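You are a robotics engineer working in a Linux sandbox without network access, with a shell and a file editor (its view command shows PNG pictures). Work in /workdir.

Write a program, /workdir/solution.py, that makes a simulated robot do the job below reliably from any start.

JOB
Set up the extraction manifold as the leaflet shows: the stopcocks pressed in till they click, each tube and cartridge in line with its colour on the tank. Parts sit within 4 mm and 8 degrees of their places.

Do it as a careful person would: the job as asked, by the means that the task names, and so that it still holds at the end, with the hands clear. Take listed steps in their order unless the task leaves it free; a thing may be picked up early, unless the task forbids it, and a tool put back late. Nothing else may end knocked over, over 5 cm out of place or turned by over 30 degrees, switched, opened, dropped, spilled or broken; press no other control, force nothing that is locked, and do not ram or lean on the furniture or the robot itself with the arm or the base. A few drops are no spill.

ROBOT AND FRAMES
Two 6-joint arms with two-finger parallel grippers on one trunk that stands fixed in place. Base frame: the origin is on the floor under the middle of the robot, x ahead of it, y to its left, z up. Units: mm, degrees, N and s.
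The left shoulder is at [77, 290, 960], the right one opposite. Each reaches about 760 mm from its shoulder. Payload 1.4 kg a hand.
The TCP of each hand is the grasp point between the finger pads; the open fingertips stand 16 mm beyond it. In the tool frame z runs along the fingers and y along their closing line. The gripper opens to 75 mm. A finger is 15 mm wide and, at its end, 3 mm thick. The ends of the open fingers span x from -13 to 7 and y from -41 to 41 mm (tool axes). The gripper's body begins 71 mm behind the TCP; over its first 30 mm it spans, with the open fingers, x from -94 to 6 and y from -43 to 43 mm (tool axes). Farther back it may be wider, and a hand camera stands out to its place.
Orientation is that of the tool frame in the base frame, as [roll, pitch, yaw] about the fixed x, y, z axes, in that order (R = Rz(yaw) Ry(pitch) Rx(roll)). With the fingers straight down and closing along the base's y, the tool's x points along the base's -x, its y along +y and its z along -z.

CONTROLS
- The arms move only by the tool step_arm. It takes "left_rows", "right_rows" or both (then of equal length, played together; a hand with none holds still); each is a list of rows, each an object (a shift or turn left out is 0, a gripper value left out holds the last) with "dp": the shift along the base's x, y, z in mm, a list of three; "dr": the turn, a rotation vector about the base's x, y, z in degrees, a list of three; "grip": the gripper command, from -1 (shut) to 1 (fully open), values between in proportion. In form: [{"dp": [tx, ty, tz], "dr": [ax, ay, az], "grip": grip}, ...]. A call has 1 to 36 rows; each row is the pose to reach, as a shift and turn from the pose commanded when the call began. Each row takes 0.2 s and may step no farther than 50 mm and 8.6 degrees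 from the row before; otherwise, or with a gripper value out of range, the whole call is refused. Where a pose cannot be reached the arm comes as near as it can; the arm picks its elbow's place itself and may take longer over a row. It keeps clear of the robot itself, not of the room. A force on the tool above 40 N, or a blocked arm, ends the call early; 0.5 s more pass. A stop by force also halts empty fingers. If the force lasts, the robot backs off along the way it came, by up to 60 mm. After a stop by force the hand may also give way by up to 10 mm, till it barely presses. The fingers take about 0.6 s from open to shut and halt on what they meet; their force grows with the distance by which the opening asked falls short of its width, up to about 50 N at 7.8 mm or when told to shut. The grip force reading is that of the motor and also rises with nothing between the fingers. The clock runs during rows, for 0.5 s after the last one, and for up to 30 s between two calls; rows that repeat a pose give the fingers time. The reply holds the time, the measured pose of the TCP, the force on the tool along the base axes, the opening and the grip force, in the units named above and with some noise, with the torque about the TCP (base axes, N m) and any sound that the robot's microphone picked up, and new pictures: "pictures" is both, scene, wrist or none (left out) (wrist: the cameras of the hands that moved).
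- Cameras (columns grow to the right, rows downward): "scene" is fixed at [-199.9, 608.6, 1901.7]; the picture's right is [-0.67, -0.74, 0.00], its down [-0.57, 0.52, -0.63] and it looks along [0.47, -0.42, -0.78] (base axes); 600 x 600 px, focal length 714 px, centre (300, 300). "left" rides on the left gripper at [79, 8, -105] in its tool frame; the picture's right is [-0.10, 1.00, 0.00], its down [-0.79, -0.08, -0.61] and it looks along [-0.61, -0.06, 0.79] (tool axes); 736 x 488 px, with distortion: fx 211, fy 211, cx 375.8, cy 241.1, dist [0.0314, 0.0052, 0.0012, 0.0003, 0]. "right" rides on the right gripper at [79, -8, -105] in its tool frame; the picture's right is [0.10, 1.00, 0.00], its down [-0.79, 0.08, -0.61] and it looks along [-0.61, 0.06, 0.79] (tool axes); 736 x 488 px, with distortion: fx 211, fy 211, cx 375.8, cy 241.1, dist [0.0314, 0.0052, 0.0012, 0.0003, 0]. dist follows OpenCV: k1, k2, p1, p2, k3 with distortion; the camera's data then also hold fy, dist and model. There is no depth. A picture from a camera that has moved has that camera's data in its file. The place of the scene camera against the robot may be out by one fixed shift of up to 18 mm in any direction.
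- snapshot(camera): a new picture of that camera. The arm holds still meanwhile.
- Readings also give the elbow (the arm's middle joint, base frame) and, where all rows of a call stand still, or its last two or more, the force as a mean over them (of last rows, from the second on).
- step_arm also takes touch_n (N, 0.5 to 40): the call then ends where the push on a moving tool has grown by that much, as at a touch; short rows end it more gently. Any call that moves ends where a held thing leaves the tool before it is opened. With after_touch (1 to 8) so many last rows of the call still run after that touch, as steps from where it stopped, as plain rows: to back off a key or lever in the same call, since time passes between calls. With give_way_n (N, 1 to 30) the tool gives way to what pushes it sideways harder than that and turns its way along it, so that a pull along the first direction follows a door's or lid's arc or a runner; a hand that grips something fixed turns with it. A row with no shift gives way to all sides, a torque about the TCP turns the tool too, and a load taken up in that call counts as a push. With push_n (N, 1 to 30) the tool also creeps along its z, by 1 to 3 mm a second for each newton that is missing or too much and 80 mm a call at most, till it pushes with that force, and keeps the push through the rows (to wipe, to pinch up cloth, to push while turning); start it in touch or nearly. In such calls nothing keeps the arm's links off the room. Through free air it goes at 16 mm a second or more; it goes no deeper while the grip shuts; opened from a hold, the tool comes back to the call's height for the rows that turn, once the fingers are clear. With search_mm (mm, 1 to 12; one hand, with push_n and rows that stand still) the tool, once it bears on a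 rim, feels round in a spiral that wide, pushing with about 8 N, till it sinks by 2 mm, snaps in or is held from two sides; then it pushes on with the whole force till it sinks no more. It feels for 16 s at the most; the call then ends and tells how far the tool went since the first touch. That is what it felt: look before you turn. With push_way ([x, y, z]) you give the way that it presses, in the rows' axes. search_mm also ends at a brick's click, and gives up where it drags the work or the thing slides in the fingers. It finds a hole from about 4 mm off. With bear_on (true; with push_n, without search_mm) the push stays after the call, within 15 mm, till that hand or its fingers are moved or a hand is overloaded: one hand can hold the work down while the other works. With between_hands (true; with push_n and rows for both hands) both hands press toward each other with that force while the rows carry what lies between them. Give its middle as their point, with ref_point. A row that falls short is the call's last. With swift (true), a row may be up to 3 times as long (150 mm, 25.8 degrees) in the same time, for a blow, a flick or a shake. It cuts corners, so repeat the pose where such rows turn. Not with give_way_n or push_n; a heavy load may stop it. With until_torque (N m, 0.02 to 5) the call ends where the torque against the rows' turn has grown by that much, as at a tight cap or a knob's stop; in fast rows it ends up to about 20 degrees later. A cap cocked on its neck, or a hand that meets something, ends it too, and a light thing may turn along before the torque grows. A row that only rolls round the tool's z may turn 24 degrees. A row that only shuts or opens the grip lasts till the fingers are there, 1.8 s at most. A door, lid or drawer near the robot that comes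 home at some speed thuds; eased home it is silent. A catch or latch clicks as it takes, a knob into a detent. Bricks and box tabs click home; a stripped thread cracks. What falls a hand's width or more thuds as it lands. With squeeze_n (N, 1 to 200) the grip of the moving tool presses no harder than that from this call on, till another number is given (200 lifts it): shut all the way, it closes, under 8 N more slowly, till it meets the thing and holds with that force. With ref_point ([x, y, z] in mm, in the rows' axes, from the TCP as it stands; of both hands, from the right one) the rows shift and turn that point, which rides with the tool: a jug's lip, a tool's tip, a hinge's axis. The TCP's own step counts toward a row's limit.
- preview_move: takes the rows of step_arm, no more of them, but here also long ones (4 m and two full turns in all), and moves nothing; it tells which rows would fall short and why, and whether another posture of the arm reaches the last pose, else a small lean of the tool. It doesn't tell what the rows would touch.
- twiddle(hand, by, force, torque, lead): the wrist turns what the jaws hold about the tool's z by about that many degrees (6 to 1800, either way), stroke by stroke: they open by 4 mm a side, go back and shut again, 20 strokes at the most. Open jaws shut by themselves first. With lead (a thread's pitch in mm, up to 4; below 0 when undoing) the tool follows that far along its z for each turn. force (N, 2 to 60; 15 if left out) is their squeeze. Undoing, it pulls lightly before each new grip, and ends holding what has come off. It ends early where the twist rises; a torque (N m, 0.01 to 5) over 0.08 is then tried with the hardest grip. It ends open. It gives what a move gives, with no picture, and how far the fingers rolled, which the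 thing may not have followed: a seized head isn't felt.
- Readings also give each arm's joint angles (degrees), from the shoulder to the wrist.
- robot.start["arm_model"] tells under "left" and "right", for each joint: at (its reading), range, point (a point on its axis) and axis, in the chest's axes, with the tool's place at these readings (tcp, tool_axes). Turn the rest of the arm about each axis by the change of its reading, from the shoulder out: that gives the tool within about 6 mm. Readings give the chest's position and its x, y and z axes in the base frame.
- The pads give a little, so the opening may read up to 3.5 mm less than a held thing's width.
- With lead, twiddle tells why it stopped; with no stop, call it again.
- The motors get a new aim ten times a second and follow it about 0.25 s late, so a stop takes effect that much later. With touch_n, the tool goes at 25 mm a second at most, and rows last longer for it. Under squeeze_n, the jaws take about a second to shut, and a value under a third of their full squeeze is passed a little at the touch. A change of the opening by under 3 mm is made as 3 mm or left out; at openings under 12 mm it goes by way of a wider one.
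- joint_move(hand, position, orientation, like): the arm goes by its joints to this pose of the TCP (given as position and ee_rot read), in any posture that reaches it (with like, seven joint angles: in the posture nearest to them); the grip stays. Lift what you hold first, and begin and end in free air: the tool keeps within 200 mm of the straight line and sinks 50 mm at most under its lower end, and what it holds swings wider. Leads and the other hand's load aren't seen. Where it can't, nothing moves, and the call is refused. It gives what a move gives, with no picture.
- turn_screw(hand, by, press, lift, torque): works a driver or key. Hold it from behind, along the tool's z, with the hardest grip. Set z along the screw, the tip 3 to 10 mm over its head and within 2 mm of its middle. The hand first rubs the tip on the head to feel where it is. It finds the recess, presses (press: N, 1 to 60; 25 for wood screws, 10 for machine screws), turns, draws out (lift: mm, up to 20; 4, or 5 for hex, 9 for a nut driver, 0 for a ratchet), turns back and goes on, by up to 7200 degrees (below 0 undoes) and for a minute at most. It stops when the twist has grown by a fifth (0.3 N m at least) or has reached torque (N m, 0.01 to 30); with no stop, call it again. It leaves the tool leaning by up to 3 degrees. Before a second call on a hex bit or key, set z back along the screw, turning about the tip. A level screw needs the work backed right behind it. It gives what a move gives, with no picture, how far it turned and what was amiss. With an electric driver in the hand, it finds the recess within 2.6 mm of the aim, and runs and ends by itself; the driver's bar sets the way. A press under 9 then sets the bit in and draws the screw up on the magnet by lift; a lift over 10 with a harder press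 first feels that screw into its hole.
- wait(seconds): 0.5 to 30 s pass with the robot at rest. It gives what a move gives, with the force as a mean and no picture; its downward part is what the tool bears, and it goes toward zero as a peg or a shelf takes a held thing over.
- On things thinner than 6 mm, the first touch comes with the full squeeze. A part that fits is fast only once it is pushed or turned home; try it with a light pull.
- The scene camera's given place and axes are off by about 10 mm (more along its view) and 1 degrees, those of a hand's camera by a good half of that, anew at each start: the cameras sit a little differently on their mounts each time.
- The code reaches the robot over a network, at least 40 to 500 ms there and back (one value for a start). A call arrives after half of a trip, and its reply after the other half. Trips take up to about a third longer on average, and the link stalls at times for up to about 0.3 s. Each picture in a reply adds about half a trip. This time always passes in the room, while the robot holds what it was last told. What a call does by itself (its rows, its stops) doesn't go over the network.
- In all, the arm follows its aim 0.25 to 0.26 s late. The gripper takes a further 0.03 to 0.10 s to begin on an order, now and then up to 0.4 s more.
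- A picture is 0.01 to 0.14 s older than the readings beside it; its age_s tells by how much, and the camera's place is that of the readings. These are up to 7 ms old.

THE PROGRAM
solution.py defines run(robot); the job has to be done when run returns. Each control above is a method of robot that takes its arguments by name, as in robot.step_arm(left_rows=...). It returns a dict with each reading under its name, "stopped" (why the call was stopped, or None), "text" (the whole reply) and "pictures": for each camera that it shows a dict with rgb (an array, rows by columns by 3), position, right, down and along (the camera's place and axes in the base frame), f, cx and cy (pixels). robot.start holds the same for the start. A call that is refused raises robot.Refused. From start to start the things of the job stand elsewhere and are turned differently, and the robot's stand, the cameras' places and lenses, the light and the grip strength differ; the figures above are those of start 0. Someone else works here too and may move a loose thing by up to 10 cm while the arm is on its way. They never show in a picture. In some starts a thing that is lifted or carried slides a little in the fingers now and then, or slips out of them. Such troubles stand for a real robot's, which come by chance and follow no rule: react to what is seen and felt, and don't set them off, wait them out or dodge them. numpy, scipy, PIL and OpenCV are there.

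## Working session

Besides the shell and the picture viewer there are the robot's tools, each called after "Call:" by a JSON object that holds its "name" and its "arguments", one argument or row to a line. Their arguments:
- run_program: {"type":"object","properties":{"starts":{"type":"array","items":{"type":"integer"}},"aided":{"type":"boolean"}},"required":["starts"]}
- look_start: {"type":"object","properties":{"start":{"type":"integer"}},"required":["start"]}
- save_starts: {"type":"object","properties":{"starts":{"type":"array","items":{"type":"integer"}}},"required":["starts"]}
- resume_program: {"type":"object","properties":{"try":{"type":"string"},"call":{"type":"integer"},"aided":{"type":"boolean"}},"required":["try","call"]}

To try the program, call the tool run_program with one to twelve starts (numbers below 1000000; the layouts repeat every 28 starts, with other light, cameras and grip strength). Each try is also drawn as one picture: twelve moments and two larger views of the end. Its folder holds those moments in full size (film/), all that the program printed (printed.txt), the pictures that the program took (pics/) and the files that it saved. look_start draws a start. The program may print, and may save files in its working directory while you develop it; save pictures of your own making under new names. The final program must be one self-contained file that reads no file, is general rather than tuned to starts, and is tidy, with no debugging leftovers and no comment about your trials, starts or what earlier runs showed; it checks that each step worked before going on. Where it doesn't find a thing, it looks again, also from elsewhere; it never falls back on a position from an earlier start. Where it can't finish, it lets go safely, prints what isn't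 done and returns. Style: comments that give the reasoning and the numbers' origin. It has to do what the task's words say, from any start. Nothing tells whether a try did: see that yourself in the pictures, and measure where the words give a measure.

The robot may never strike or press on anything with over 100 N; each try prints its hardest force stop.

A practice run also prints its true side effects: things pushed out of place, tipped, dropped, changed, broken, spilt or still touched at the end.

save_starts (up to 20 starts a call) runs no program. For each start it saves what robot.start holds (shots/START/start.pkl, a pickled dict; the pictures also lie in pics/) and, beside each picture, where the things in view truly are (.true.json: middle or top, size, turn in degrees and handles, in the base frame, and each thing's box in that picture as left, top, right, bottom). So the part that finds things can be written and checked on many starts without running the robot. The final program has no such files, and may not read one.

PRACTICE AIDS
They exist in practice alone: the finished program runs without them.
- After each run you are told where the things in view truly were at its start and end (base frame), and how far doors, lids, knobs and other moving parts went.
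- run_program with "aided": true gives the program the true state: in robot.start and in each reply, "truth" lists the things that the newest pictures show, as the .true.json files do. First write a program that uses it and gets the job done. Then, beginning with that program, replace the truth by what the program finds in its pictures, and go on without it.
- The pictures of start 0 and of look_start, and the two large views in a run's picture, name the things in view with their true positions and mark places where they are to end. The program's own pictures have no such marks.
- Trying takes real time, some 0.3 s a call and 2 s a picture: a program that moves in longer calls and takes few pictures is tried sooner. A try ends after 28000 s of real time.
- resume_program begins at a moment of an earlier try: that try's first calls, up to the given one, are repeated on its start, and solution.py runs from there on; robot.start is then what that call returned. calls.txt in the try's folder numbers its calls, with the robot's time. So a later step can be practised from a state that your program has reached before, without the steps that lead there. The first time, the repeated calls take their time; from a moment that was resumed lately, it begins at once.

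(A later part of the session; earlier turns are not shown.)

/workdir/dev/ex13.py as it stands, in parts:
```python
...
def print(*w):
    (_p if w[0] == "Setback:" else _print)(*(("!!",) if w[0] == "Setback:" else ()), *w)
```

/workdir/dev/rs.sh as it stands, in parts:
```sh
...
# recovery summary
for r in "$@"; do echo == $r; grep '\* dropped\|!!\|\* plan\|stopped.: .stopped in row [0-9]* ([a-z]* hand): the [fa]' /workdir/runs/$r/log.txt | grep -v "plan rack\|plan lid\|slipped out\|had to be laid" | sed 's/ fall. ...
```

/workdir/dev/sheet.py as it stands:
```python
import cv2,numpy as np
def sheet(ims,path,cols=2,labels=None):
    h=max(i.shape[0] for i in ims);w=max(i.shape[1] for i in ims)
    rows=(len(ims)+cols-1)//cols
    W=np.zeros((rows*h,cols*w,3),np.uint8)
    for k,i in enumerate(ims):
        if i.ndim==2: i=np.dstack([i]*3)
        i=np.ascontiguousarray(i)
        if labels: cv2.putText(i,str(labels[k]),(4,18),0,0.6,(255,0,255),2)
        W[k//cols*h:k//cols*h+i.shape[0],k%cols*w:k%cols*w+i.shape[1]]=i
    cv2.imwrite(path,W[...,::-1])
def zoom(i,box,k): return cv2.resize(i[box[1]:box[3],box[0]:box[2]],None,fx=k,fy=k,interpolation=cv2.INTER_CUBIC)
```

Call:
{"name": "run_program", "arguments": {
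  "starts": [9,12,20,3],
  "aided": true
}}

```text
start 9: the program ran to its end; ended at 2425 s after 1068 calls; force stops 0; side effects: spe cock2 on the floor; picture: runs/029_start9/film.png
truly, at the start (base frame, mm): manifold tank middle [535.0, 48.0, 802.0], turned -109.0 degrees; manifold rack middle [539.0, -271.0, 803.0], turned -88.0 degrees; manifold lid middle [425.0, 361.0, 780.0], turned -88.0 degrees; collection tube middle [553.0, 306.0, 798.0], turned -88.0 degrees; collection tube middle [548.0, 426.0, 798.0], turned -88.0 degrees; collection tube middle [547.0, 466.0, 798.0], turned -88.0 degrees; collection tube middle [551.0, 346.0, 798.0], turned -88.0 degrees; collection tube middle [554.0, 266.0, 798.0], turned -88.0 degrees; collection tube middle [550.0, 386.0, 798.0], turned -88.0 degrees; extraction cartridge middle [429.0, -255.0, 785.0], turned -88.0 degrees; extraction cartridge middle [433.0, -375.0, 785.0], turned -88.0 degrees; extraction cartridge middle [430.0, -295.0, 785.0], turned -88.0 degrees; extraction cartridge middle [426.0, -175.0, 785.0], turned -88.0 degrees; extraction cartridge middle [427.0, -215.0, 785.0], turned -88.0 degrees; extraction cartridge middle [432.0, -335.0, 785.0], turned -88.0 degrees; stopcock middle [357.0, -178.0, 768.0], turned -88.0 degrees
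truly, at the end (base frame, mm): manifold tank middle [535.0, 48.0, 802.0], turned -109.0 degrees; manifold rack middle [539.0, -271.0, 803.0], turned -88.0 degrees; manifold lid middle [551.0, 54.0, 869.0], turned -109.0 degrees; collection tube middle [553.0, 306.0, 798.0], turned -88.0 degrees; collection tube middle [548.0, 426.0, 798.0], turned -88.0 degrees; collection tube middle [547.0, 466.0, 798.0], turned -88.0 degrees; collection tube middle [551.0, 346.0, 798.0], turned -88.0 degrees; collection tube middle [554.0, 266.0, 798.0], turned -88.0 degrees; collection tube middle [550.0, 386.0, 798.0], turned -88.0 degrees; extraction cartridge middle [429.0, -255.0, 785.0], turned -88.0 degrees; extraction cartridge middle [433.0, -375.0, 785.0], turned -88.0 degrees; extraction cartridge middle [430.0, -295.0, 785.0], turned -88.0 degrees; extraction cartridge middle [426.0, -175.0, 785.0], turned -88.0 degrees; extraction cartridge middle [427.0, -215.0, 785.0], turned -88.0 degrees; extraction cartridge middle [432.0, -335.0, 785.0], turned -88.0 degrees; stopcock middle [384.0, 3.0, 745.0], turned -45.0 degrees
229 FAILED stopcock the rack is not where it should be
389 RECOVERED stopcock
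443 FAILED stopcock the stopcock is not found
471 FAILED stopcock the stopcock or its place is out of reach
630 RECOVERED stopcock
1067 FAILED stopcock the stopcock is not found
real 3373

start 12: the program ran to its end; ended at 2694 s after 1303 calls; force stops 0; side effects: none; picture: runs/029_start12/film.png
truly, at the start (base frame, mm): manifold tank middle [548.0, 64.0, 802.0], turned -90.0 degrees; manifold rack middle [542.0, -272.0, 803.0], turned -93.0 degrees; manifold lid middle [410.0, 370.0, 780.0], turned -90.0 degrees; collection tube middle [535.0, 311.0, 798.0], turned -90.0 degrees; collection tube middle [535.0, 431.0, 798.0], turned -90.0 degrees; collection tube middle [534.0, 471.0, 798.0], turned -90.0 degrees; collection tube middle [535.0, 351.0, 798.0], turned -90.0 degrees; collection tube middle [535.0, 271.0, 798.0], turned -90.0 degrees; collection tube middle [535.0, 391.0, 798.0], turned -90.0 degrees; extraction cartridge middle [434.0, -245.0, 785.0], turned -93.0 degrees; extraction cartridge middle [427.0, -365.0, 785.0], turned -93.0 degrees; extraction cartridge middle [431.0, -285.0, 785.0], turned -93.0 degrees; extraction cartridge middle [438.0, -166.0, 785.0], turned -93.0 degrees; extraction cartridge middle [436.0, -205.0, 785.0], turned -93.0 degrees; extraction cartridge middle [429.0, -325.0, 785.0], turned -93.0 degrees; stopcock middle [369.0, -162.0, 768.0], turned -93.0 degrees
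truly, at the end (base frame, mm): manifold tank middle [547.0, 63.0, 802.0], turned -89.0 degrees; manifold rack middle [542.0, -272.0, 803.0], turned -93.0 degrees; manifold lid middle [559.0, 73.0, 869.0], turned -89.0 degrees; collection tube middle [535.0, 311.0, 798.0], turned -90.0 degrees; collection tube middle [535.0, 431.0, 798.0], turned -90.0 degrees; collection tube middle [534.0, 471.0, 798.0], turned -90.0 degrees; collection tube middle [535.0, 351.0, 798.0], turned -90.0 degrees; collection tube middle [535.0, 271.0, 798.0], turned -90.0 degrees; collection tube middle [535.0, 391.0, 798.0], turned -90.0 degrees; extraction cartridge middle [434.0, -245.0, 785.0], turned -93.0 degrees; extraction cartridge middle [427.0, -365.0, 785.0], turned -93.0 degrees; extraction cartridge middle [431.0, -285.0, 785.0], turned -93.0 degrees; extraction cartridge middle [438.0, -166.0, 785.0], turned -93.0 degrees; extraction cartridge middle [436.0, -205.0, 785.0], turned -93.0 degrees; extraction cartridge middle [429.0, -325.0, 785.0], turned -93.0 degrees; stopcock middle [558.0, 163.0, 893.0], turned 20.0 degrees
324 RECOVERED stopcock
729 FAILED stopcock the stopcock is not found
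898 RECOVERED stopcock
1072 RECOVERED stopcock
1180 FAILED stopcock the stopcock is not found
1302 FAILED stopcock the stopcock is not found
real 3381

start 20: the program ran to its end; ended at 586 s after 315 calls; force stops 0; side effects: none; picture: runs/029_start20/film.png
truly, at the start (base frame, mm): manifold tank middle [551.0, 49.0, 802.0], turned -114.0 degrees; manifold rack middle [548.0, -282.0, 803.0], turned -97.0 degrees; manifold lid middle [416.0, 359.0, 780.0], turned -86.0 degrees; collection tube middle [545.0, 308.0, 798.0], turned -86.0 degrees; collection tube middle [537.0, 427.0, 798.0], turned -86.0 degrees; collection tube middle [534.0, 467.0, 798.0], turned -86.0 degrees; collection tube middle [542.0, 347.0, 798.0], turned -86.0 degrees; collection tube middle [547.0, 268.0, 798.0], turned -86.0 degrees; collection tube middle [539.0, 387.0, 798.0], turned -86.0 degrees; extraction cartridge middle [441.0, -249.0, 785.0], turned -97.0 degrees; extraction cartridge middle [428.0, -368.0, 785.0], turned -97.0 degrees; extraction cartridge middle [437.0, -289.0, 785.0], turned -97.0 degrees; extraction cartridge middle [451.0, -170.0, 785.0], turned -97.0 degrees; extraction cartridge middle [446.0, -209.0, 785.0], turned -97.0 degrees; extraction cartridge middle [432.0, -328.0, 785.0], turned -97.0 degrees; stopcock middle [382.0, -162.0, 768.0], turned -97.0 degrees
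truly, at the end (base frame, mm): manifold tank middle [551.0, 50.0, 802.0], turned -114.0 degrees; manifold rack middle [548.0, -282.0, 803.0], turned -97.0 degrees; manifold lid middle [570.0, 56.0, 869.0], turned -114.0 degrees; collection tube middle [545.0, 308.0, 798.0], turned -86.0 degrees; collection tube middle [537.0, 427.0, 798.0], turned -86.0 degrees; collection tube middle [534.0, 467.0, 798.0], turned -86.0 degrees; collection tube middle [542.0, 347.0, 798.0], turned -86.0 degrees; collection tube middle [547.0, 268.0, 798.0], turned -86.0 degrees; collection tube middle [539.0, 387.0, 798.0], turned -86.0 degrees; extraction cartridge middle [441.0, -249.0, 785.0], turned -97.0 degrees; extraction cartridge middle [428.0, -368.0, 785.0], turned -97.0 degrees; extraction cartridge middle [437.0, -289.0, 785.0], turned -97.0 degrees; extraction cartridge middle [451.0, -170.0, 785.0], turned -97.0 degrees; extraction cartridge middle [446.0, -209.0, 785.0], turned -97.0 degrees; extraction cartridge middle [432.0, -328.0, 785.0], turned -97.0 degrees; stopcock middle [556.0, 84.0, 880.0], turned 131.0 degrees
 reply = self.robot.step_arm(**{self.name + "_rows": rows}, **options)
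  File "solution.py", line 1831, in call
    rep = getattr(s.r, n)(**k); _N[0] += 1
           ~~~~~~~~~~~~^^
Refused: the rows must be a list of 1 to 36 entries

real 865

start 3: the program ran to its end; ended at 1693 s after 872 calls; force stops 3, the hardest at 44 N; side effects: none; picture: runs/029_start3/film.png
truly, at the start (base frame, mm): manifold tank middle [535.0, 50.0, 802.0], turned -96.0 degrees; manifold rack middle [550.0, -246.0, 803.0], turned -91.0 degrees; manifold lid middle [409.0, 365.0, 780.0], turned -89.0 degrees; collection tube middle [535.0, 307.0, 798.0], turned -89.0 degrees; collection tube middle [533.0, 427.0, 798.0], turned -89.0 degrees; collection tube middle [533.0, 467.0, 798.0], turned -89.0 degrees; collection tube middle [535.0, 347.0, 798.0], turned -89.0 degrees; collection tube middle [536.0, 267.0, 798.0], turned -89.0 degrees; collection tube middle [534.0, 387.0, 798.0], turned -89.0 degrees; extraction cartridge middle [440.0, -225.0, 785.0], turned -91.0 degrees; extraction cartridge middle [439.0, -345.0, 785.0], turned -91.0 degrees; extraction cartridge middle [440.0, -265.0, 785.0], turned -91.0 degrees; extraction cartridge middle [441.0, -145.0, 785.0], turned -91.0 degrees; extraction cartridge middle [441.0, -185.0, 785.0], turned -91.0 degrees; extraction cartridge middle [440.0, -305.0, 785.0], turned -91.0 degrees; stopcock middle [372.0, -144.0, 768.0], turned -91.0 degrees
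truly, at the end (base frame, mm): manifold tank middle [535.0, 50.0, 802.0], turned -96.0 degrees; manifold rack middle [550.0, -246.0, 803.0], turned -91.0 degrees; manifold lid middle [550.0, 60.0, 869.0], turned -96.0 degrees; collection tube middle [535.0, 307.0, 798.0], turned -89.0 degrees; collection tube middle [533.0, 427.0, 798.0], turned -89.0 degrees; collection tube middle [533.0, 467.0, 798.0], turned -89.0 degrees; collection tube middle [535.0, 347.0, 798.0], turned -89.0 degrees; collection tube middle [536.0, 267.0, 798.0], turned -89.0 degrees; collection tube middle [534.0, 387.0, 798.0], turned -89.0 degrees; extraction cartridge middle [441.0, -225.0, 785.0], turned -91.0 degrees; extraction cartridge middle [439.0, -345.0, 785.0], turned -91.0 degrees; extraction cartridge middle [440.0, -265.0, 785.0], turned -91.0 degrees; extraction cartridge middle [441.0, -145.0, 785.0], turned -91.0 degrees; extraction cartridge middle [441.0, -185.0, 785.0], turned -91.0 degrees; extraction cartridge middle [440.0, -305.0, 785.0], turned -91.0 degrees; stopcock middle [555.0, 154.0, 892.0], turned -97.0 degrees
314 RECOVERED stopcock
427 FAILED stopcock the stopcock is not found
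461 FAILED stopcock the stopcock or its place is out of reach
473 FAILED stopcock the rack is not found
476 finish the stopcock has slipped out of the fingers
645 FAILED stopcock the left hand is blocked
679 finish the left hand finds no free way
869 RECOVERED stopcock
real 2445
```

```bash
cd /workdir/dev; for r in 029_start9 029_start12; do echo == $r; grep '\* dropped\|!!\|\* plan\|\* best\|stopped.: .stopped in row [0-9]* ([a-z]* hand): the [fa]' ../runs/$r/log.txt | grep -v "plan lid\|slipped out" | sed 's/ fall.*room/ r/; s/ slack.*//; s/Setback: the//; s/array//; s/\* //; s/stopcock/sc/g; s/step\(.\{60\}\).*hand): the/\1/; s/  */ /g; s/, /,/g' | cut -c1-110 | awk '{ if ($2=="best" && $3>4) next; print }' ; done
```

```text
== 029_start9
57 plan sc 15 left (60,40) seat r [6.3 6.9]
75 dropped sc 15 [ 324.4 -130. 778.8]
83 best 3 (([ 314.7,-213.1,745.6]),[-0.8,0.59,0.0],[-0.57,-0.77,0.31])
87 plan sc 15 right (-20,90) ('lay',([411.6,9.8,746.2]),-140) r [0.4 3.7]
114 !! sc had to be laid elsewhere first
123 best 3 (([410.9,7.6,745. ]),[-0.76,-0.65,0.01],[0.64,-0.74,0.22])
129 plan sc 15 left (0,55) ('turned',40) r [0.2 8. ]
176 !! rack is not where it should be
203 !! rack is not where it should be
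229 !! rack is not where it should be
229 !! FAILED sc the rack is not where it should be
268 plan sc 16 left (60,45) seat r [6.5 7. ]
285 dropped sc 16 [348.5 -86.2 781.2]
293 best 3 (([326.7,-86.3,746.2]),[0.44,0.9,-0.03],[-0.84,0.42,0.33])
297 plan sc 16 left (-20,55) ('turned',59) r [-0.7 8. ]
339 !! sc sits 1.2 mm and 61.8 degrees off
339 plan sc 16 left (60,45) seat r [8. 7.]
389 !! RECOVERED sc
389 plan sc 17 right (120,55) seat r [6.9 3.6]
399 !! rack is not where it should be
402 dropped sc 17 [ 365.1 -396.8 934.7]
414 best 3 False
416 best 4 False
433 !! sc is not found
438 !! sc is not found
443 !! sc is not found
443 !! FAILED sc the sc is not found
443 plan sc 18 right (120,45) seat r [6.5 6.4]
458 dropped sc 18 [ 317.2 -256.9 778.1]
466 best 3 (([ 337.8,-288.3,745.7]),[0.09,1.0,-0.0],[-0.99,0.09,-0.1])
471 !! sc or its place is out of reach
471 !! sc or its place is out of reach
471 !! sc or its place is out of reach
471 !! FAILED sc the sc or its place is out of reach
472 plan sc 19 right (110,40) seat r [6.4 6.9]
487 dropped sc 19 [ 320. -154.6 778.7]
495 best 3 (([ 332.6,-167.5,745.7]),[0.06,1.0,-0.02],[-0.95,0.06,0.3])
499 plan sc 19 left (-20,75) ('lay',([406.4,-93.8,746.2]),115) r [-1.8 3. ]
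529 !! sc had to be laid elsewhere first
537 best 3 (([414.2,-91.1,745.5]),[-0.55,0.83,-0.01],[-0.78,-0.51,0.36])
541 plan sc 19 right (-20,55) ('turned',109) r [-0. 8.]
584 !! sc sits 1.5 mm and 109.2 degrees off
584 plan sc 19 right (90,65) seat r [8. 8.]
630 !! RECOVERED sc
630 plan sc 20 right (110,35) seat r [6.3 6.9]
647 dropped sc 20 [ 323.7 -244.1 778.9]
655 best 3 (([ 301.6,-277. ,745.7]),[0.69,0.73,-0.01],[0.69,-0.64,0.34])
659 plan sc 20 left (143,65) ('lay',([406.4,-93.8,746.2]),115) r [-1.7 2.8]
676 !! fingers have missed the sc
684 best 3 (([ 282.2,-278.2,746. ]),[1.0,-0.04,-0.01],[-0.04,-0.98,0.22])
690 plan sc 20 right (-160,85) ('turned',0) r [-0.1 6.1]
725 !! sc has not clicked
725 plan sc 20 right (140,25) seat r [6. 5.6]
996 !! sc does not go in
996 plan sc 20 right (140,25) seat r [6.1 5.7]
999 !! sc is not where it should be
1006 best 3 (([522.8,-33.4,881.6]),[0.3,-0.96,-0.01],[0.79,0.24,0.56])
1008 best 4 (([522. ,-32.9,881.9]),[0.28,-0.96,0.0],[0.85,0.25,0.46])
1013 plan sc 20 right (-20,60) ('lay',([411.6,-89.8,746.2]),140) r [1.3 2.8]
1026 !! fingers have missed the sc
1032 best 3 (([496.5,-57. ,879.8]),[1.0,0.03,0.01],[0.02,-0.98,0.19])
1039 !! sc is not found
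1046 best 3 (([492.3,-52.8,879.8]),[0.98,-0.19,0.0],[-0.19,-0.98,0.03])
1053 !! sc is not found
1060 best 3 (([492.9,-36.1,879.6]),[1.0,0.1,0.02],[-0.1,0.99,0.06])
1067 !! sc is not found
1067 !! FAILED sc the sc is not found
== 029_start12
60 plan sc 15 left (50,30) seat r [6.4 7. ]
69 !! rack is not where it should be
75 plan sc 15 left (50,30) seat r [6.4 7. ]
82 !! rack is not where it should be
88 plan sc 15 left (60,30) seat r [6.4 7. ]
105 dropped sc 15 [379.8 -0.5 779.1]
113 best 3 (([376.4,-16.4,745.3]),[0.59,0.81,0.03],[-0.74,0.52,0.42])
117 plan sc 15 left (-20,75) ('lay',([411.6,9.8,746.2]),-140) r [-0.1 3.1]
142 !! sc had to be laid elsewhere first
148 best 3 (([410.8,5.3,745.6]),[-0.74,-0.67,-0.01],[0.63,-0.71,0.31])
154 plan sc 15 left (0,55) ('turned',9) r [0.1 8. ]
165 !! fingers have missed the sc
171 best 3 (([398.8,23.8,745.6]),[0.03,-1.0,0.0],[0.95,0.03,0.32])
177 plan sc 15 right (-10,75) ('lay',([411.6,9.8,746.2]),-140) r [-0.1 2.7]
205 !! sc had to be laid elsewhere first
212 best 3 (([409. ,9.8,745. ]),[-0.72,-0.69,-0.01],[0.68,-0.7,0.22])
218 plan sc 15 left (0,55) ('turned',9) r [0.4 8. ]
229 !! fingers have missed the sc
235 best 3 (([424.6,11.9,745.1]),[-0.78,-0.63,-0.01],[0.61,-0.75,0.26])
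241 plan sc 15 left (-10,55) ('turned',20) r [1. 8.]
287 !! sc sits 1.7 mm and 11.2 degrees off
287 plan sc 15 left (70,25) seat r [8. 7.1]
324 !! RECOVERED sc
324 plan sc 16 left (70,40) seat r [6.4 6.7]
340 dropped sc 16 [ 330.5 -105.2 779.9]
348 best 3 (([ 366.4,-108. ,745.6]),[-0.78,0.63,-0.01],[-0.58,-0.72,0.39])
352 plan sc 16 right (-20,90) ('lay',([411.6,9.8,746.2]),-140) r [-0.3 3.5]
379 !! sc had to be laid elsewhere first
386 best 3 (([410.5,8. ,745.2]),[-0.72,-0.7,-0.01],[0.67,-0.69,0.29])
392 plan sc 16 left (0,65) ('turned',0) r [0.5 5. ]
602 !! sc does not go in
602 plan sc 16 left (0,65) ('turned',0) r [0.1 4.8]
618 !! fingers have missed the sc
624 best 3 (([387.9,30.8,745.5]),[-0.5,-0.86,-0.01],[0.85,-0.49,0.19])
630 plan sc 16 left (10,60) ('turned',0) r [-1.4 4.6]
678 best 3 (([535.3,126.7,880.3]),[0.5,0.87,0.0],[0.8,-0.46,0.39])
681 !! sc is not found
687 best 3 (([534.9,130.5,861.3]),[0.19,0.98,-0.01],[-0.17,0.02,-0.99])
689 best 4 (([535.6,130.8,861. ]),[0.2,0.98,0.0],[-0.12,0.02,-0.99])
694 !! sc is not found
701 best 3 (([538.4,127.3,880.1]),[0.42,0.91,0.01],[0.76,-0.36,0.53])
705 plan sc 16 left (150,61) ('lay',([411.6,-9.8,746.2]),140) r [-5.1 3. ]
715 !! fingers have missed the sc
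722 best 3 False
724 best 4 False
729 !! sc is not found
729 !! FAILED sc the sc is not found
730 plan sc 17 left (60,50) seat r [6.8 6.4]
749 dropped sc 17 [353.9 -68.1 778.8]
757 best 3 (([ 328.2,-100.5,745.4]),[0.4,0.91,0.01],[0.86,-0.39,0.32])
761 plan sc 17 left (-170,75) ('lay',([411.6,-9.8,746.2]),140) r [-0.3 3.1]
790 !! sc had to be laid elsewhere first
797 best 3 (([408.6,-11.2,745.5]),[-0.73,0.68,-0.01],[0.66,0.71,0.25])
803 plan sc 17 right (-160,55) ('turned',-50) r [0.5 6.7]
844 !! sc sits 1.7 mm and 41.0 degrees off
844 plan sc 17 left (100,35) seat r [6.2 6.9]
898 !! RECOVERED sc
898 plan sc 18 right (110,45) seat r [6.5 7. ]
908 !! rack is not where it should be
911 dropped sc 18 [ 368.5 -399.6 931.9]
923 best 3 (([ 299.7,-452.6,745.5]),[0.9,0.43,0.02],[-0.41,0.86,0.3])
927 plan sc 18 right (-20,90) ('lay',([411.6,-9.8,746.2]),140) r [-0.2 3.4]
954 !! sc had to be laid elsewhere first
960 best 3 (([413.5,-10.5,745.2]),[-0.76,0.65,0.0],[-0.62,-0.71,0.33])
964 plan sc 18 right (-20,55) ('turned',109) r [0.9 8. ]
1006 !! sc sits 1.5 mm and 124.0 degrees off
1006 plan sc 18 right (60,75) ('turned',9) r [8. 5.1]
1011 !! sc is not where it should be
1016 plan sc 18 right (60,75) ('turned',9) r [8. 5.1]
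1019 !! sc is not where it should be
1024 plan sc 18 right (70,70) seat r [8. 5.1]
1072 !! RECOVERED sc
1072 plan sc 19 right (110,45) seat r [6.6 7. ]
1089 dropped sc 19 [ 318.5 -178.9 779.4]
1097 best 3 False
1099 best 4 False
1120 !! sc is not found
1127 best 3 False
1129 best 4 False
1150 !! sc is not found
1157 best 3 False
1159 best 4 False
1180 !! sc is not found
1180 !! FAILED sc the sc is not found
1181 plan sc 20 right (100,40) seat r [6.5 6.9]
1199 dropped sc 20 [ 328.1 -149.6 779.9]
1207 best 3 False
1209 best 4 False
1232 best 3 False
1234 best 4 False
1234 !! sc is not found
1241 best 3 False
1243 best 4 False
1266 best 3 False
1268 best 4 False
1268 !! sc is not found
1275 best 3 False
1277 best 4 False
1300 best 3 (([ 370.8,-351.8,906.2]),[-0.5,0.87,-0.01],[0.37,0.23,0.9])
1302 !! sc is not found
1302 !! FAILED sc the sc is not found
```

```bash
cd /workdir/dev; cat t30.py vs.py; for r in 029_start20 029_start3; do echo == $r; grep '\* dropped\|!!\|\* plan\|\* best\|stopped.: .stopped in row [0-9]* ([a-z]* hand): the [fa]' ../runs/$r/log.txt | grep -v "plan lid\|slipped out" | sed 's/ fall.*room/ r/; s/ slack.*//; s/Setback: the//; s/array//; s/\* //; s/stopcock/sc/g; s/step\(.\{60\}\).*hand): the/\1/; s/  */ /g; s/, /,/g' | cut -c1-110 | awk '{ if ($2=="best" && $3>3) next; print }' ; done; tail -22 ../runs/029_start20/log.txt | cut -c1-150 | head -16
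```

```text
from offl import *
from sheet import sheet
ims=[];lab=[]
for a in sys.argv[1:]:
    r,n=a.split(':'); d=picdata('021_start'+r if r.isdigit() else r,int(n)); ims.append(np.ascontiguousarray(d['rgb'][::-1,::-1])); lab.append(a)
sheet(ims,'/workdir/tmp/s0.png',2,lab)
import sys,cv2,numpy as np
sys.path.insert(0,'/workdir/dev')
from sheet import sheet
# vs.py run box scale n n n
d=sys.argv[1];b=[int(x) for x in sys.argv[2].split(',')];k=float(sys.argv[3]);ns=sys.argv[4:]
ims=[cv2.resize(cv2.imread('/workdir/runs/%s/v%04d.jpg'%(d,int(n)))[2*b[1]:2*b[3],2*b[0]:2*b[2],::-1],None,fx=k/2,fy=k/2,interpolation=cv2.INTER_AREA if k<2 else cv2.INTER_CUBIC) for n in ns]
sheet(ims,'/workdir/tmp/s0.png',max(1,min(len(ims),int(1600//ims[0].shape[1]))),labels=ns)
== 029_start20
63 plan sc 15 left (70,40) seat r [6.3 6.9]
83 dropped sc 15 [365.4 -65.3 780.2]
91 best 3 (([339.6,-90.3,745.9]),[0.02,1.0,-0.01],[0.93,-0.02,0.36])
95 plan sc 15 left (-170,75) ('lay',([411.6,9.8,746.2]),-140) r [-1.3 3.2]
117 best 3 (([ 279.1,-140.4,745.3]),[0.72,0.69,0.01],[0.67,-0.71,0.23])
121 plan sc 15 left (180,55) ('turned',-29) r [-0.3 8. ]
== 029_start3
63 plan sc 15 left (60,30) seat r [6.2 7. ]
82 dropped sc 15 [393.4 31.3 789.3]
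90 best 3 (([364.4,25.6,745. ]),[0.92,0.38,0.02],[-0.37,0.88,0.3])
94 plan sc 15 left (-20,105) ('lay',([411.6,9.8,746.2]),-140) r [-0.3 2.4]
119 !! sc had to be laid elsewhere first
125 best 3 (([413.1,11. ,745.1]),[-0.72,-0.7,0.0],[0.68,-0.7,0.22])
132 plan sc 15 left (0,55) ('turned',20) r [0.6 8. ]
144 !! fingers have missed the sc
151 best 3 (([413.2,19.1,746. ]),[-0.5,-0.87,-0.03],[0.83,-0.49,0.28])
157 plan sc 15 right (-10,75) ('lay',([411.6,9.8,746.2]),-140) r [0.2 2.7]
185 !! sc had to be laid elsewhere first
192 best 3 (([415. ,10.8,745.7]),[-0.77,-0.64,-0.02],[0.63,-0.76,0.19])
198 plan sc 15 left (0,55) ('turned',20) r [0.1 8. ]
245 !! sc sits 1.6 mm and 19.7 degrees off
245 plan sc 15 left (70,25) seat r [8. 7.1]
264 !! rack is not where it should be
314 !! RECOVERED sc
314 plan sc 16 right (120,55) seat r [6.8 7.5]
334 dropped sc 16 [ 323.9 -123.1 780.4]
342 best 3 False
368 best 3 False
370 !! sc is not found
377 best 3 False
398 !! sc is not found
405 best 3 False
427 !! sc is not found
427 !! FAILED sc the sc is not found
428 plan sc 20 right (110,55) seat r [6.8 5.5]
447 dropped sc 20 [ 322.1 -190.2 779.9]
456 best 3 (([ 338. ,-175.5,745.7]),[0.1,-0.99,0.01],[0.85,0.09,0.52])
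461 !! sc or its place is out of reach
461 !! sc or its place is out of reach
461 !! sc or its place is out of reach
461 !! FAILED sc the sc or its place is out of reach
462 plan sc 17 right (120,40) seat r [6.3 6.5]
471 !! rack is not where it should be
473 !! rack is not found
473 !! rack is not found
473 !! rack is not found
473 !! FAILED sc the rack is not found
475 dropped sc 17 [ 370.8 -430. 998.6]
480 plan sc 18 right (110,40) seat r [6.4 6.9]
498 dropped sc 18 [ 328.5 -121. 781.9]
506 best 3 (([ 350.1,-132.6,746.4]),[-0.99,0.13,-0.01],[-0.13,-0.98,0.18])
510 plan sc 18 right (-20,90) ('lay',([411.6,9.8,746.2]),-140) r [0.5 3.1]
537 !! sc had to be laid elsewhere first
545 best 3 (([412.9,8.7,745.5]),[-0.76,-0.65,-0.01],[0.62,-0.74,0.27])
551 plan sc 18 left (0,55) ('turned',20) r [-0.2 8. ]
610 l 3 [-2.9 -0.7 -2.5] [-0.1 0.8 -0.1] -> [552.7,12.6,938 force on the tool passed its limit at 42 N (the re
610 !! left hand is blocked
632 l 5 [-4.1 0.4 -5. ] [-1.1 2.4 0.7] -> [553.6,11.5,946 force on the tool passed its limit at 44 N (the read
632 !! left hand is blocked
645 l 6 [ -0.7 0.1 -15.9] [ 0.2 -1.5 -1.3] -> [546.2,11.7,force on the tool passed its limit at 42 N (the read
645 !! left hand is blocked
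645 !! FAILED sc the left hand is blocked
679 !! finish the left hand finds no free way
681 plan sc 19 right (110,35) seat r [6.3 6.9]
697 dropped sc 19 [ 325.8 -191.9 778.4]
705 best 3 (([ 317.4,-221. ,745.4]),[0.06,1.0,-0.01],[0.9,-0.05,0.43])
710 plan sc 19 right (180,55) ('turned',0) r [-2.5 8. ]
756 !! sc has not clicked
756 plan sc 19 right (130,30) seat r [8. 7.]
808 !! sc has not clicked
808 plan sc 19 right (130,30) seat r [7. 7.]
810 !! sc is not where it should be
815 plan sc 19 right (100,40) seat r [8. 6.9]
869 !! RECOVERED sc
    self.insert(hand, home, 0, home.entry + 8)
    ~~~~~~~~~~~^^^^^^^^^^^^^^^^^^^^^^^^^^^^^^^
  File "solution.py", line 1647, in insert
    hand.nudge(part.pose(), step)
    ~~~~~~~~~~^^^^^^^^^^^^^^^^^^^
  File "solution.py", line 1110, in nudge
    if self.send(np.vstack([steps, steps[-1], steps[-1]]))["stopped"]:
       ~~~~~~~~~^^^^^^^^^^^^^^^^^^^^^^^^^^^^^^^^^^^^^^^^^^
  File "solution.py", line 1918, in _send2
    if _DROP[0] is None or not part or not part.small or options: return _send(self, steps, width, **options)
                                                                         ~~~~~^^^^^^^^^^^^^^^^^^^^^^^^^^^^^^^
  File "solution.py", line 1064, in send
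    reply = self.robot.step_arm(**{self.name + "_rows": rows}, **options)
  File "solution.py", line 1831, in call
    rep = getattr(s.r, n)(**k); _N[0] += 1
```

```bash
cd /workdir/runs/029_start12; ls film; python -c "
import cv2,glob
f=sorted(glob.glob('film/*'))[-1]; im=cv2.imread(f); print(f,im.shape)
im=cv2.imread('film.png'); print(im.shape)"
```

```text
00_0s.png
01_60s.png
02_141s.png
03_222s.png
04_353s.png
05_686s.png
06_860s.png
07_1174s.png
08_1453s.png
09_1786s.png
10_2439s.png
11_2694s.png
film/11_2694s.png (400, 640, 3)
(1000, 1280, 3)
```

```bash
cd /workdir/dev; export OMP_NUM_THREADS=1 OPENBLAS_NUM_THREADS=1; python t30.py 029_start12:1093 029_start12:1095 029_start3:338 029_start3:340; grep -A9 '^1089 \* dropped' ../runs/029_start12/log.txt | cut -c1-200; grep -B3 '^1089 \* dropped' ../runs/029_start12/log.txt | cut -c1-200
```

```text
1089 * dropped stopcock 19 [ 318.5 -178.9  779.4]
1090     step r 2 [0. 0. 0.] [0. 0. 0.]  -> [326.0, -176.8, 814.6] F [0.8, 0.6, 0.3] w 0.0 43.7 
1090 !! Setback: the stopcock has slipped out of the fingers
1091     step l 14 [-214.   258.8   28.4] [ 0.8  5.2 14.9]  -> [375.8, 426.7, 997.6] F [2.2, 1.4, 1.5] w 74.5 0.2 
1092     step r 6 [ -5.7  -3.6 105.2] [ -4.3  29.9 -15.1]  -> [320.9, -181.5, 919.5] F [-2.6, -0.5, -0.1] w 75.0 0.1 
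1093   look r jump [-0.1  0.6  0.1] finge 0.99 tank 0.99 cartrB 0.94 rack 0.85 lid 0.93 stopc 0.82 cartr 0.68
1094     step r 6 [ -12.5 -133.1  -10. ] [-0.5  1.1 -0.7]  -> [307.7, -314.2, 909.6] F [-1.7, 0.0, 0.4] w 75.0 0.1 
1095   look r jump [ 0.3 -0.4 -0.6] finge 1.00 tank 0.96 cartrB 0.87 rack 0.96 lid 0.91 stopc 0.77 cartr 0.68
1096     step r 11 [  3.7 268.5   2.4] [ 1.8 -1.2 20.9]  -> [312.4, -45.6, 911.9] F [-3.2, -2.7, -1.0] w 75.0 0.0 
1097   look r jump [-0.2  0.6  0.2] finge 0.71 tank 1.00 cartrB 0.95 rack 0.96 cartr 0.68
1087     step r 3 [-45.    1.9  -0.7] [-3.6 15.  -0.6]  -> [316.1, -322.7, 813.8] F [0.1, -0.1, -2.7] w 10.9 56.9 
1088     step r 6 [ 10.2 146.    1.2] [ 1.5 -0.9 -0.1]  -> [326.2, -176.4, 815.0] F [-1.3, 0.5, 0.7] w 22.1 0.0 
1089     step r 2 [0. 0. 0.] [0. 0. 0.]  -> [326.1, -176.2, 815.0] F [-0.7, -0.6, 0.6] w 22.1 0.0 
1089 * dropped stopcock 19 [ 318.5 -178.9  779.4]
```

View /workdir/tmp/s0.png

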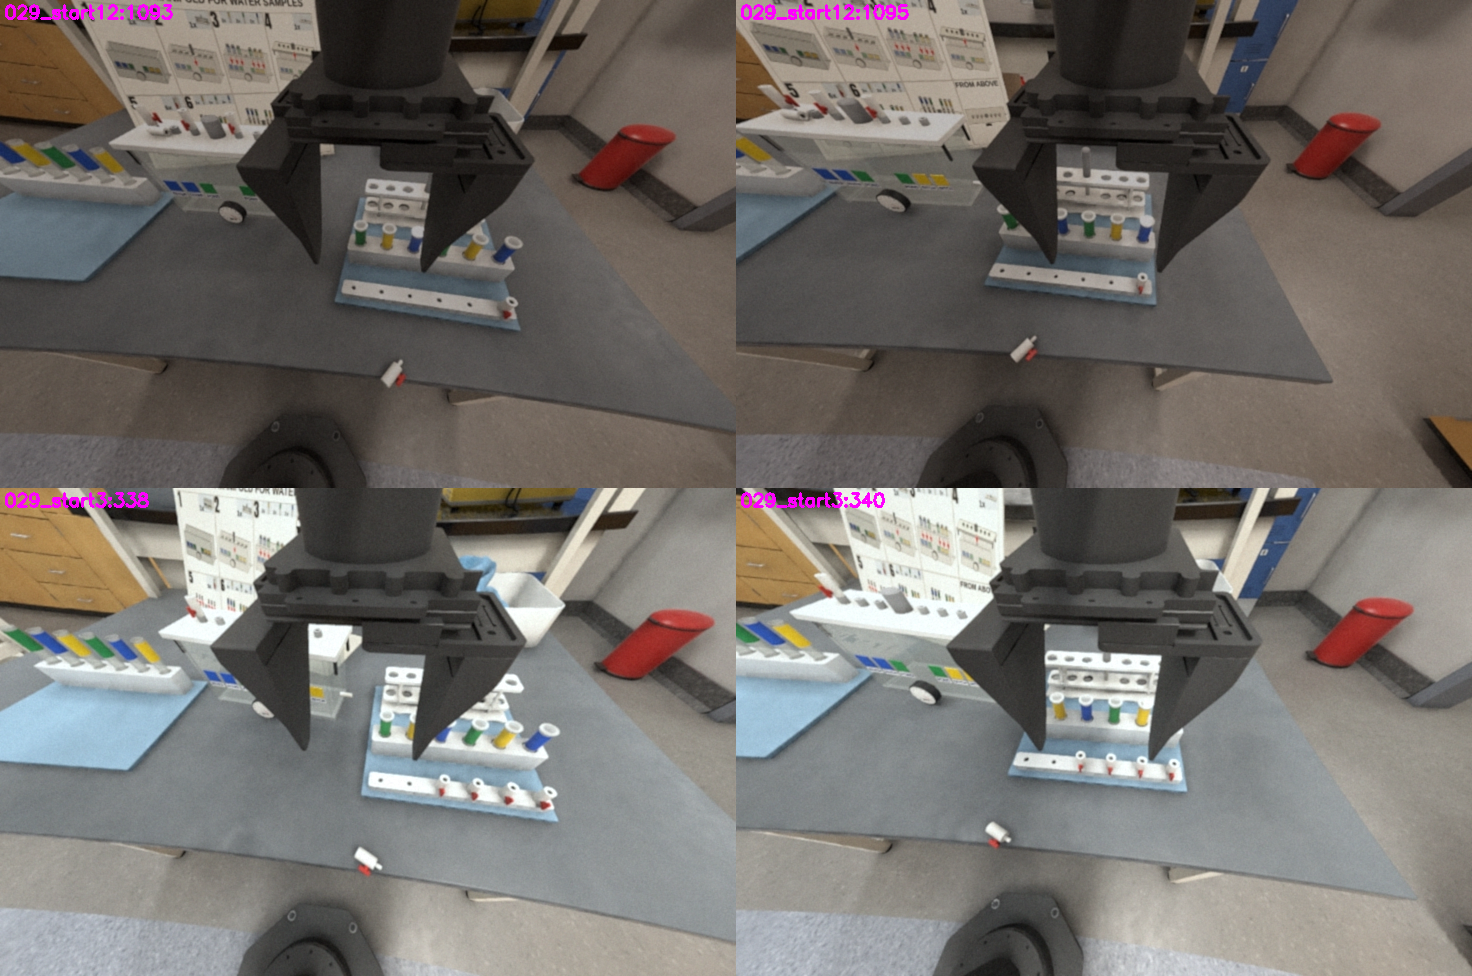

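```bash
cd /workdir/dev; for a in "029_start12 154 165" "029_start12 218 229" "029_start3 132 144" "029_start9 659 676"; do set -- $a; echo == $a; awk -v a=$2 -v b=$3 '$1>=a && $1<=b' ../runs/$1/log.txt | grep -v 'search\|watch' | sed 's/  */ /g; s/, /,/g' | cut -c1-200 | tail -13; done
```

```text
== 029_start12 154 165
154 * plan stopcock 15 left (0,55) ('turned',9) fall 0 room [0.1 8. ] slack [79. 39.5]
155 step l 25 [ 7.4 10.4 -128.8] [ 81.8 36.5 -125. ] -> [381.7,-20.2,800.3] F [0.9,-0.6,1.3] w 28.3 0.0 
156 look l jump [2. 2. 2.1] tank 0.95 cartrB 0.94 rack 0.74 stopc 0.55 cartr 0.86
157 step l 4 [-0.8 -2.5 -8.1] [ 0.4 0.2 -0.4] -> [381.4,-21.8,791.4] F [-0.6,2.5,1.5] w 28.3 0.0 
158 step l 6 [ -0.4 -1.6 -31.3] [ 0.2 0.4 -0.2] {'touch_n': 12} -> [381.2,-22.9,760.4] F [-1.3,2.1,0.7] w 28.3 0.0 
159 look l jump [1.4 0.3 0.2] tank 0.50 cartrB 0.91 rack 0.89 stopc 0.64 cartr 0.88
160 step l 3 [-0.8 -0.2 -0.8] [0. 0.2 0.2] -> [381.1,-24.3,761.1] F [-1.2,2.7,1.6] w 28.3 0.0 
161 step l 3 [-0.5 0.9 -1.1] [-0.2 -0.1 0.2] -> [381.2,-23.1,759.8] F [-0.3,-2.5,1.7] w 28.3 0.0 
162 step l 2 [0. 0. 0.] [0. 0. 0.] {'squeeze_n': 6} -> [380.1,-22.7,758.4] F [-0.9,1.0,0.6] w 0.0 27.6 
163 step l 2 [0. 0. 0.] [0. 0. 0.] {'squeeze_n': 200} -> [380.2,-22.8,758.4] F [0.0,1.3,-0.5] w 0.0 27.4 
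164 step l 2 [0. 0. 0.] [0. 0. 0.] -> [383.4,-26.2,759.9] F [0.9,-1.2,1.8] w 27.9 0.2 
165 step l 7 [-20.1 -11.3 32.9] [ 0. -0. -0.] -> [360.7,-32.9,789.5] F [1.6,0.0,-0.7] w 27.9 0.1 
165 !! Setback: the fingers have missed the stopcock
== 029_start12 218 229
218 * plan stopcock 15 left (0,55) ('turned',9) fall 0 room [0.4 8. ] slack [74.5 39.2]
219 step l 25 [ 8.2 16.5 -130.1] [ 79.6 37.4 -124.3] -> [383.2,-14.2,800.3] F [-1.1,3.9,1.0] w 28.1 0.1 
220 look l jump [2.1 1.8 1.7] tank 0.94 cartrB 0.95 rack 0.77 stopc 0.61 cartr 0.86
221 step l 4 [-1.9 -3.6 -7.7] [ 0.6 0. -0.4] -> [381.2,-18.8,793.6] F [-2.1,3.5,1.6] w 28.1 0.0 
222 step l 3 [-0.2 -0.4 -3. ] [0.3 0.1 0.1] -> [381.3,-19.3,790.0] F [-1.8,2.8,1.1] w 28.1 0.1 
223 step l 5 [ -0.2 0. -29.5] [0. 0.2 0.1] {'touch_n': 12} -> [380.8,-19.0,761.3] F [0.0,1.1,1.3] w 28.1 0.1 
224 look l jump [0.7 0.7 1. ] tank 0.82 cartrB 0.95 rack 0.54 stopc 0.53 cartr 0.84
225 step l 3 [ 0. -0.5 -1.6] [-0.2 0.1 0.1] -> [380.9,-19.7,760.0] F [-2.0,2.5,1.3] w 28.1 0.2 
226 step l 2 [0. 0. 0.] [0. 0. 0.] {'squeeze_n': 6} -> [381.4,-19.4,759.9] F [-0.6,-1.2,0.0] w 0.0 43.9 ('EXTRA',{'stopped': 'stopped in row 2 (left hand): the held thing left the tool; the commanded 
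227 step l 2 [0. 0. 0.] [0. 0. 0.] {'squeeze_n': 200} -> [381.2,-19.5,760.0] F [-0.2,0.1,0.1] w 0.0 44.6 
228 step l 2 [0. 0. 0.] [0. 0. 0.] -> [381.1,-19.7,760.0] F [-0.3,0.1,-0.8] w 27.9 0.0 
229 step l 7 [-18.2 -12.3 33.6] [-0. -0. -0.] -> [364.0,-30.8,790.9] F [0.4,-0.2,-1.1] w 27.9 0.1 
229 !! Setback: the fingers have missed the stopcock
== 029_start3 132 144
133 step l 25 [ 12.3 19. -129.2] [ 78.2 38.6 -125.1] -> [387.0,-6.3,800.8] F [-1.4,2.2,0.6] w 28.2 0.0 
134 look l jump [2.9 2.3 2. ] tank 1.00 cartrB 0.90 rack 0.79 lid 1.00 stopc 0.66 cartr 0.84
135 step l 4 [-2.1 -3.1 -7.8] [ 0.3 -0. -0.6] -> [384.0,-7.9,793.4] F [-1.5,2.8,1.2] w 28.2 0.1 
136 step l 3 [ 0.5 -1.6 -2.5] [ 0.1 -0.2 -0.2] -> [385.2,-9.6,790.8] F [-0.5,1.1,0.1] w 28.2 0.0 
137 step l 5 [ -0.2 -0.3 -29.6] [ 0.2 0.2 -0.1] {'touch_n': 12} -> [385.0,-11.5,760.9] F [-0.1,1.5,0.8] w 28.2 0.0 
138 look l jump [1.2 1.1 1. ] tank 0.84 cartrB 0.90 rack 0.57 stopc 0.59 cartr 0.94
139 step l 3 [-0.4 0.6 -0.8] [0.2 0.5 0.1] -> [386.3,-11.3,760.9] F [-1.0,2.0,0.7] w 28.2 0.0 
140 step l 3 [-1.1 0.7 -0.6] [-0. 0.4 -0. ] -> [385.6,-10.7,760.4] F [2.0,-4.1,0.3] w 28.2 0.1 
141 step l 2 [0. 0. 0.] [0. 0. 0.] {'squeeze_n': 6} -> [384.9,-10.2,760.0] F [-1.2,2.4,0.2] w 0.0 28.6 
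142 step l 2 [0. 0. 0.] [0. 0. 0.] {'squeeze_n': 200} -> [384.9,-10.2,760.0] F [-1.0,1.5,1.2] w 0.0 28.5 
143 step l 2 [0. 0. 0.] [0. 0. 0.] -> [384.9,-10.3,760.0] F [0.1,0.0,0.7] w 27.9 0.0 
144 step l 7 [-17.4 -12.7 33.6] [ 0. -0. -0.] -> [366.7,-22.7,792.1] F [1.0,-0.4,-1.8] w 27.9 0.0 
144 !! Setback: the fingers have missed the stopcock
== 029_start9 659 676
665 step l 5 [ 0.2 -0.9 -28.4] [-0.3 -0.2 -0.2] {'touch_n': 12} -> [318.9,-244.9,759.1] F [-1.5,3.6,3.7] w 53.5 0.2 
666 look l jump [1.5 0.2 0.9] cartrB 0.69 rack 0.33 stopc 0.55 cartr 0.97
667 step l 4 [-1.9 3.7 -4.7] [0.9 0.6 0. ] -> [318.7,-246.0,758.8] F [-0.9,1.5,3.5] w 53.5 0.7 
668 step l 4 [-1.5 4.5 -4.3] [1.1 0.8 0.5] -> [319.3,-245.1,757.9] F [0.3,-1.2,4.8] w 53.5 0.4 
669 step l 4 [-1.8 3.9 -3.6] [1.1 0.8 0.4] -> [320.2,-244.8,757.6] F [0.0,-0.9,5.8] w 53.5 0.2 
670 step l 4 [-2.3 3.7 -3.3] [0.9 0.6 0.3] -> [319.9,-245.1,757.4] F [-0.2,-0.4,6.9] w 53.5 0.1 
671 step l 4 [-2. 3.9 -3.2] [0.9 0.7 0.3] -> [319.7,-244.9,756.7] F [0.8,-1.6,7.2] w 53.5 0.1 
672 step l 3 [-1.8 3.8 -2.6] [1. 0.6 0.3] -> [319.0,-244.0,756.5] F [1.6,-2.0,8.5] w 53.5 0.0 
673 step l 2 [0. 0. 0.] [0. 0. 0.] {'squeeze_n': 6} -> [310.1,-237.2,751.4] F [-1.9,3.9,9.9] w 0.0 10.5 
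674 step l 2 [0. 0. 0.] [0. 0. 0.] {'squeeze_n': 200} -> [310.2,-237.2,751.4] F [-1.0,3.0,10.5] w 0.0 10.7 
675 step l 2 [0. 0. 0.] [0. 0. 0.] -> [303.4,-236.5,751.5] F [-5.1,5.2,12.3] w 27.7 0.0 
676 step l 7 [-0.9 28.8 27.5] [ 0. 0.1 -0. ] -> [303.3,-191.0,759.3] F [1.8,-3.9,-1.8] w 28.0 0.1 
676 !! Setback: the fingers have missed the stopcock
```

```bash
cd /workdir/dev; export OMP_NUM_THREADS=1 OPENBLAS_NUM_THREADS=1; cat > vv.py <<'E'
"""vv.py box scale run:n ... overlays from several runs"""
import sys,cv2,numpy as np
from sheet import sheet
b=[int(x) for x in sys.argv[1].split(',')];k=float(sys.argv[2]);ns=sys.argv[3:]
ims=[cv2.resize(cv2.imread('/workdir/runs/%s/v%04d.jpg'%(a.split(':')[0],int(a.split(':')[1])))[2*b[1]:2*b[3],2*b[0]:2*b[2],::-1],None,fx=k/2,fy=k/2,interpolation=cv2.INTER_AREA if k<2 else cv2.INTER_CUBIC) for a in ns]
sheet(ims,'/workdir/tmp/s0.png',max(1,min(len(ims),int(1500//ims[0].shape[1]))),labels=[a[4:] for a in ns])
E
python vv.py 300,200,420,320 3 029_start12:156 029_start12:159 029_start12:220 029_start12:224 029_start3:134 029_start3:138 029_start3:200 029_start3:203; grep -n '^19[89] \|^20[0-9] ' ../runs/029_start3/log.txt | cut -c1-150 | grep 'look\|pick'
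```

```text
262:198   look l jump [ 0.3 -0.6 -0.6] finge 0.80 tank 0.99 cartrB 0.92 rack 0.87 lid 0.84 tube 0.97 stopc 0.59 cartr 0.92
265:200   look l jump [2.7 2.2 2. ] tank 0.98 tube B 1.00 cartrB 0.90 rack 0.76 lid 1.00 stopc 0.73 cartr 0.88
269:204   look l jump [1.3 1.4 0.6] tank 0.84 cartrB 0.92 rack 0.48 stopc 0.68 cartr 0.92[ WARN:0@0.038] global loadsave.cpp:275 findDecoder imread_('/workdir/runs/029_start3/v0203.jpg'): can't open/read file: check file path/integrity
Traceback (most recent call last):
  File "/workdir/dev/vv.py", line 5, in <module>
    ims=[cv2.resize(cv2.imread('/workdir/runs/%s/v%04d.jpg'%(a.split(':')[0],int(a.split(':')[1])))[2*b[1]:2*b[3],2*b[0]:2*b[2],::-1],None,fx=k/2,fy=k/2,interpolation=cv2.INTER_AREA if k<2 else cv2.INTER_CUBIC) for a in ns]
                    ~~~~~~~~~~~~~~~~~~~~~~~~~~~~~~~~~~~~~~~~~~~~~~~~~~~~~~~~~~~~~~~~~~~~~~~~~~~~~~~^^^^^^^^^^^^^^^^^^^^^^^^^^^^^^^^^^
TypeError: 'NoneType' object is not subscriptable
```

```bash
cd /workdir/dev; python vv.py 300,200,420,320 3 029_start12:156 029_start12:159 029_start12:220 029_start12:224 029_start3:134 029_start3:138 029_start3:200 029_start3:204
```

```text
(no output)
```

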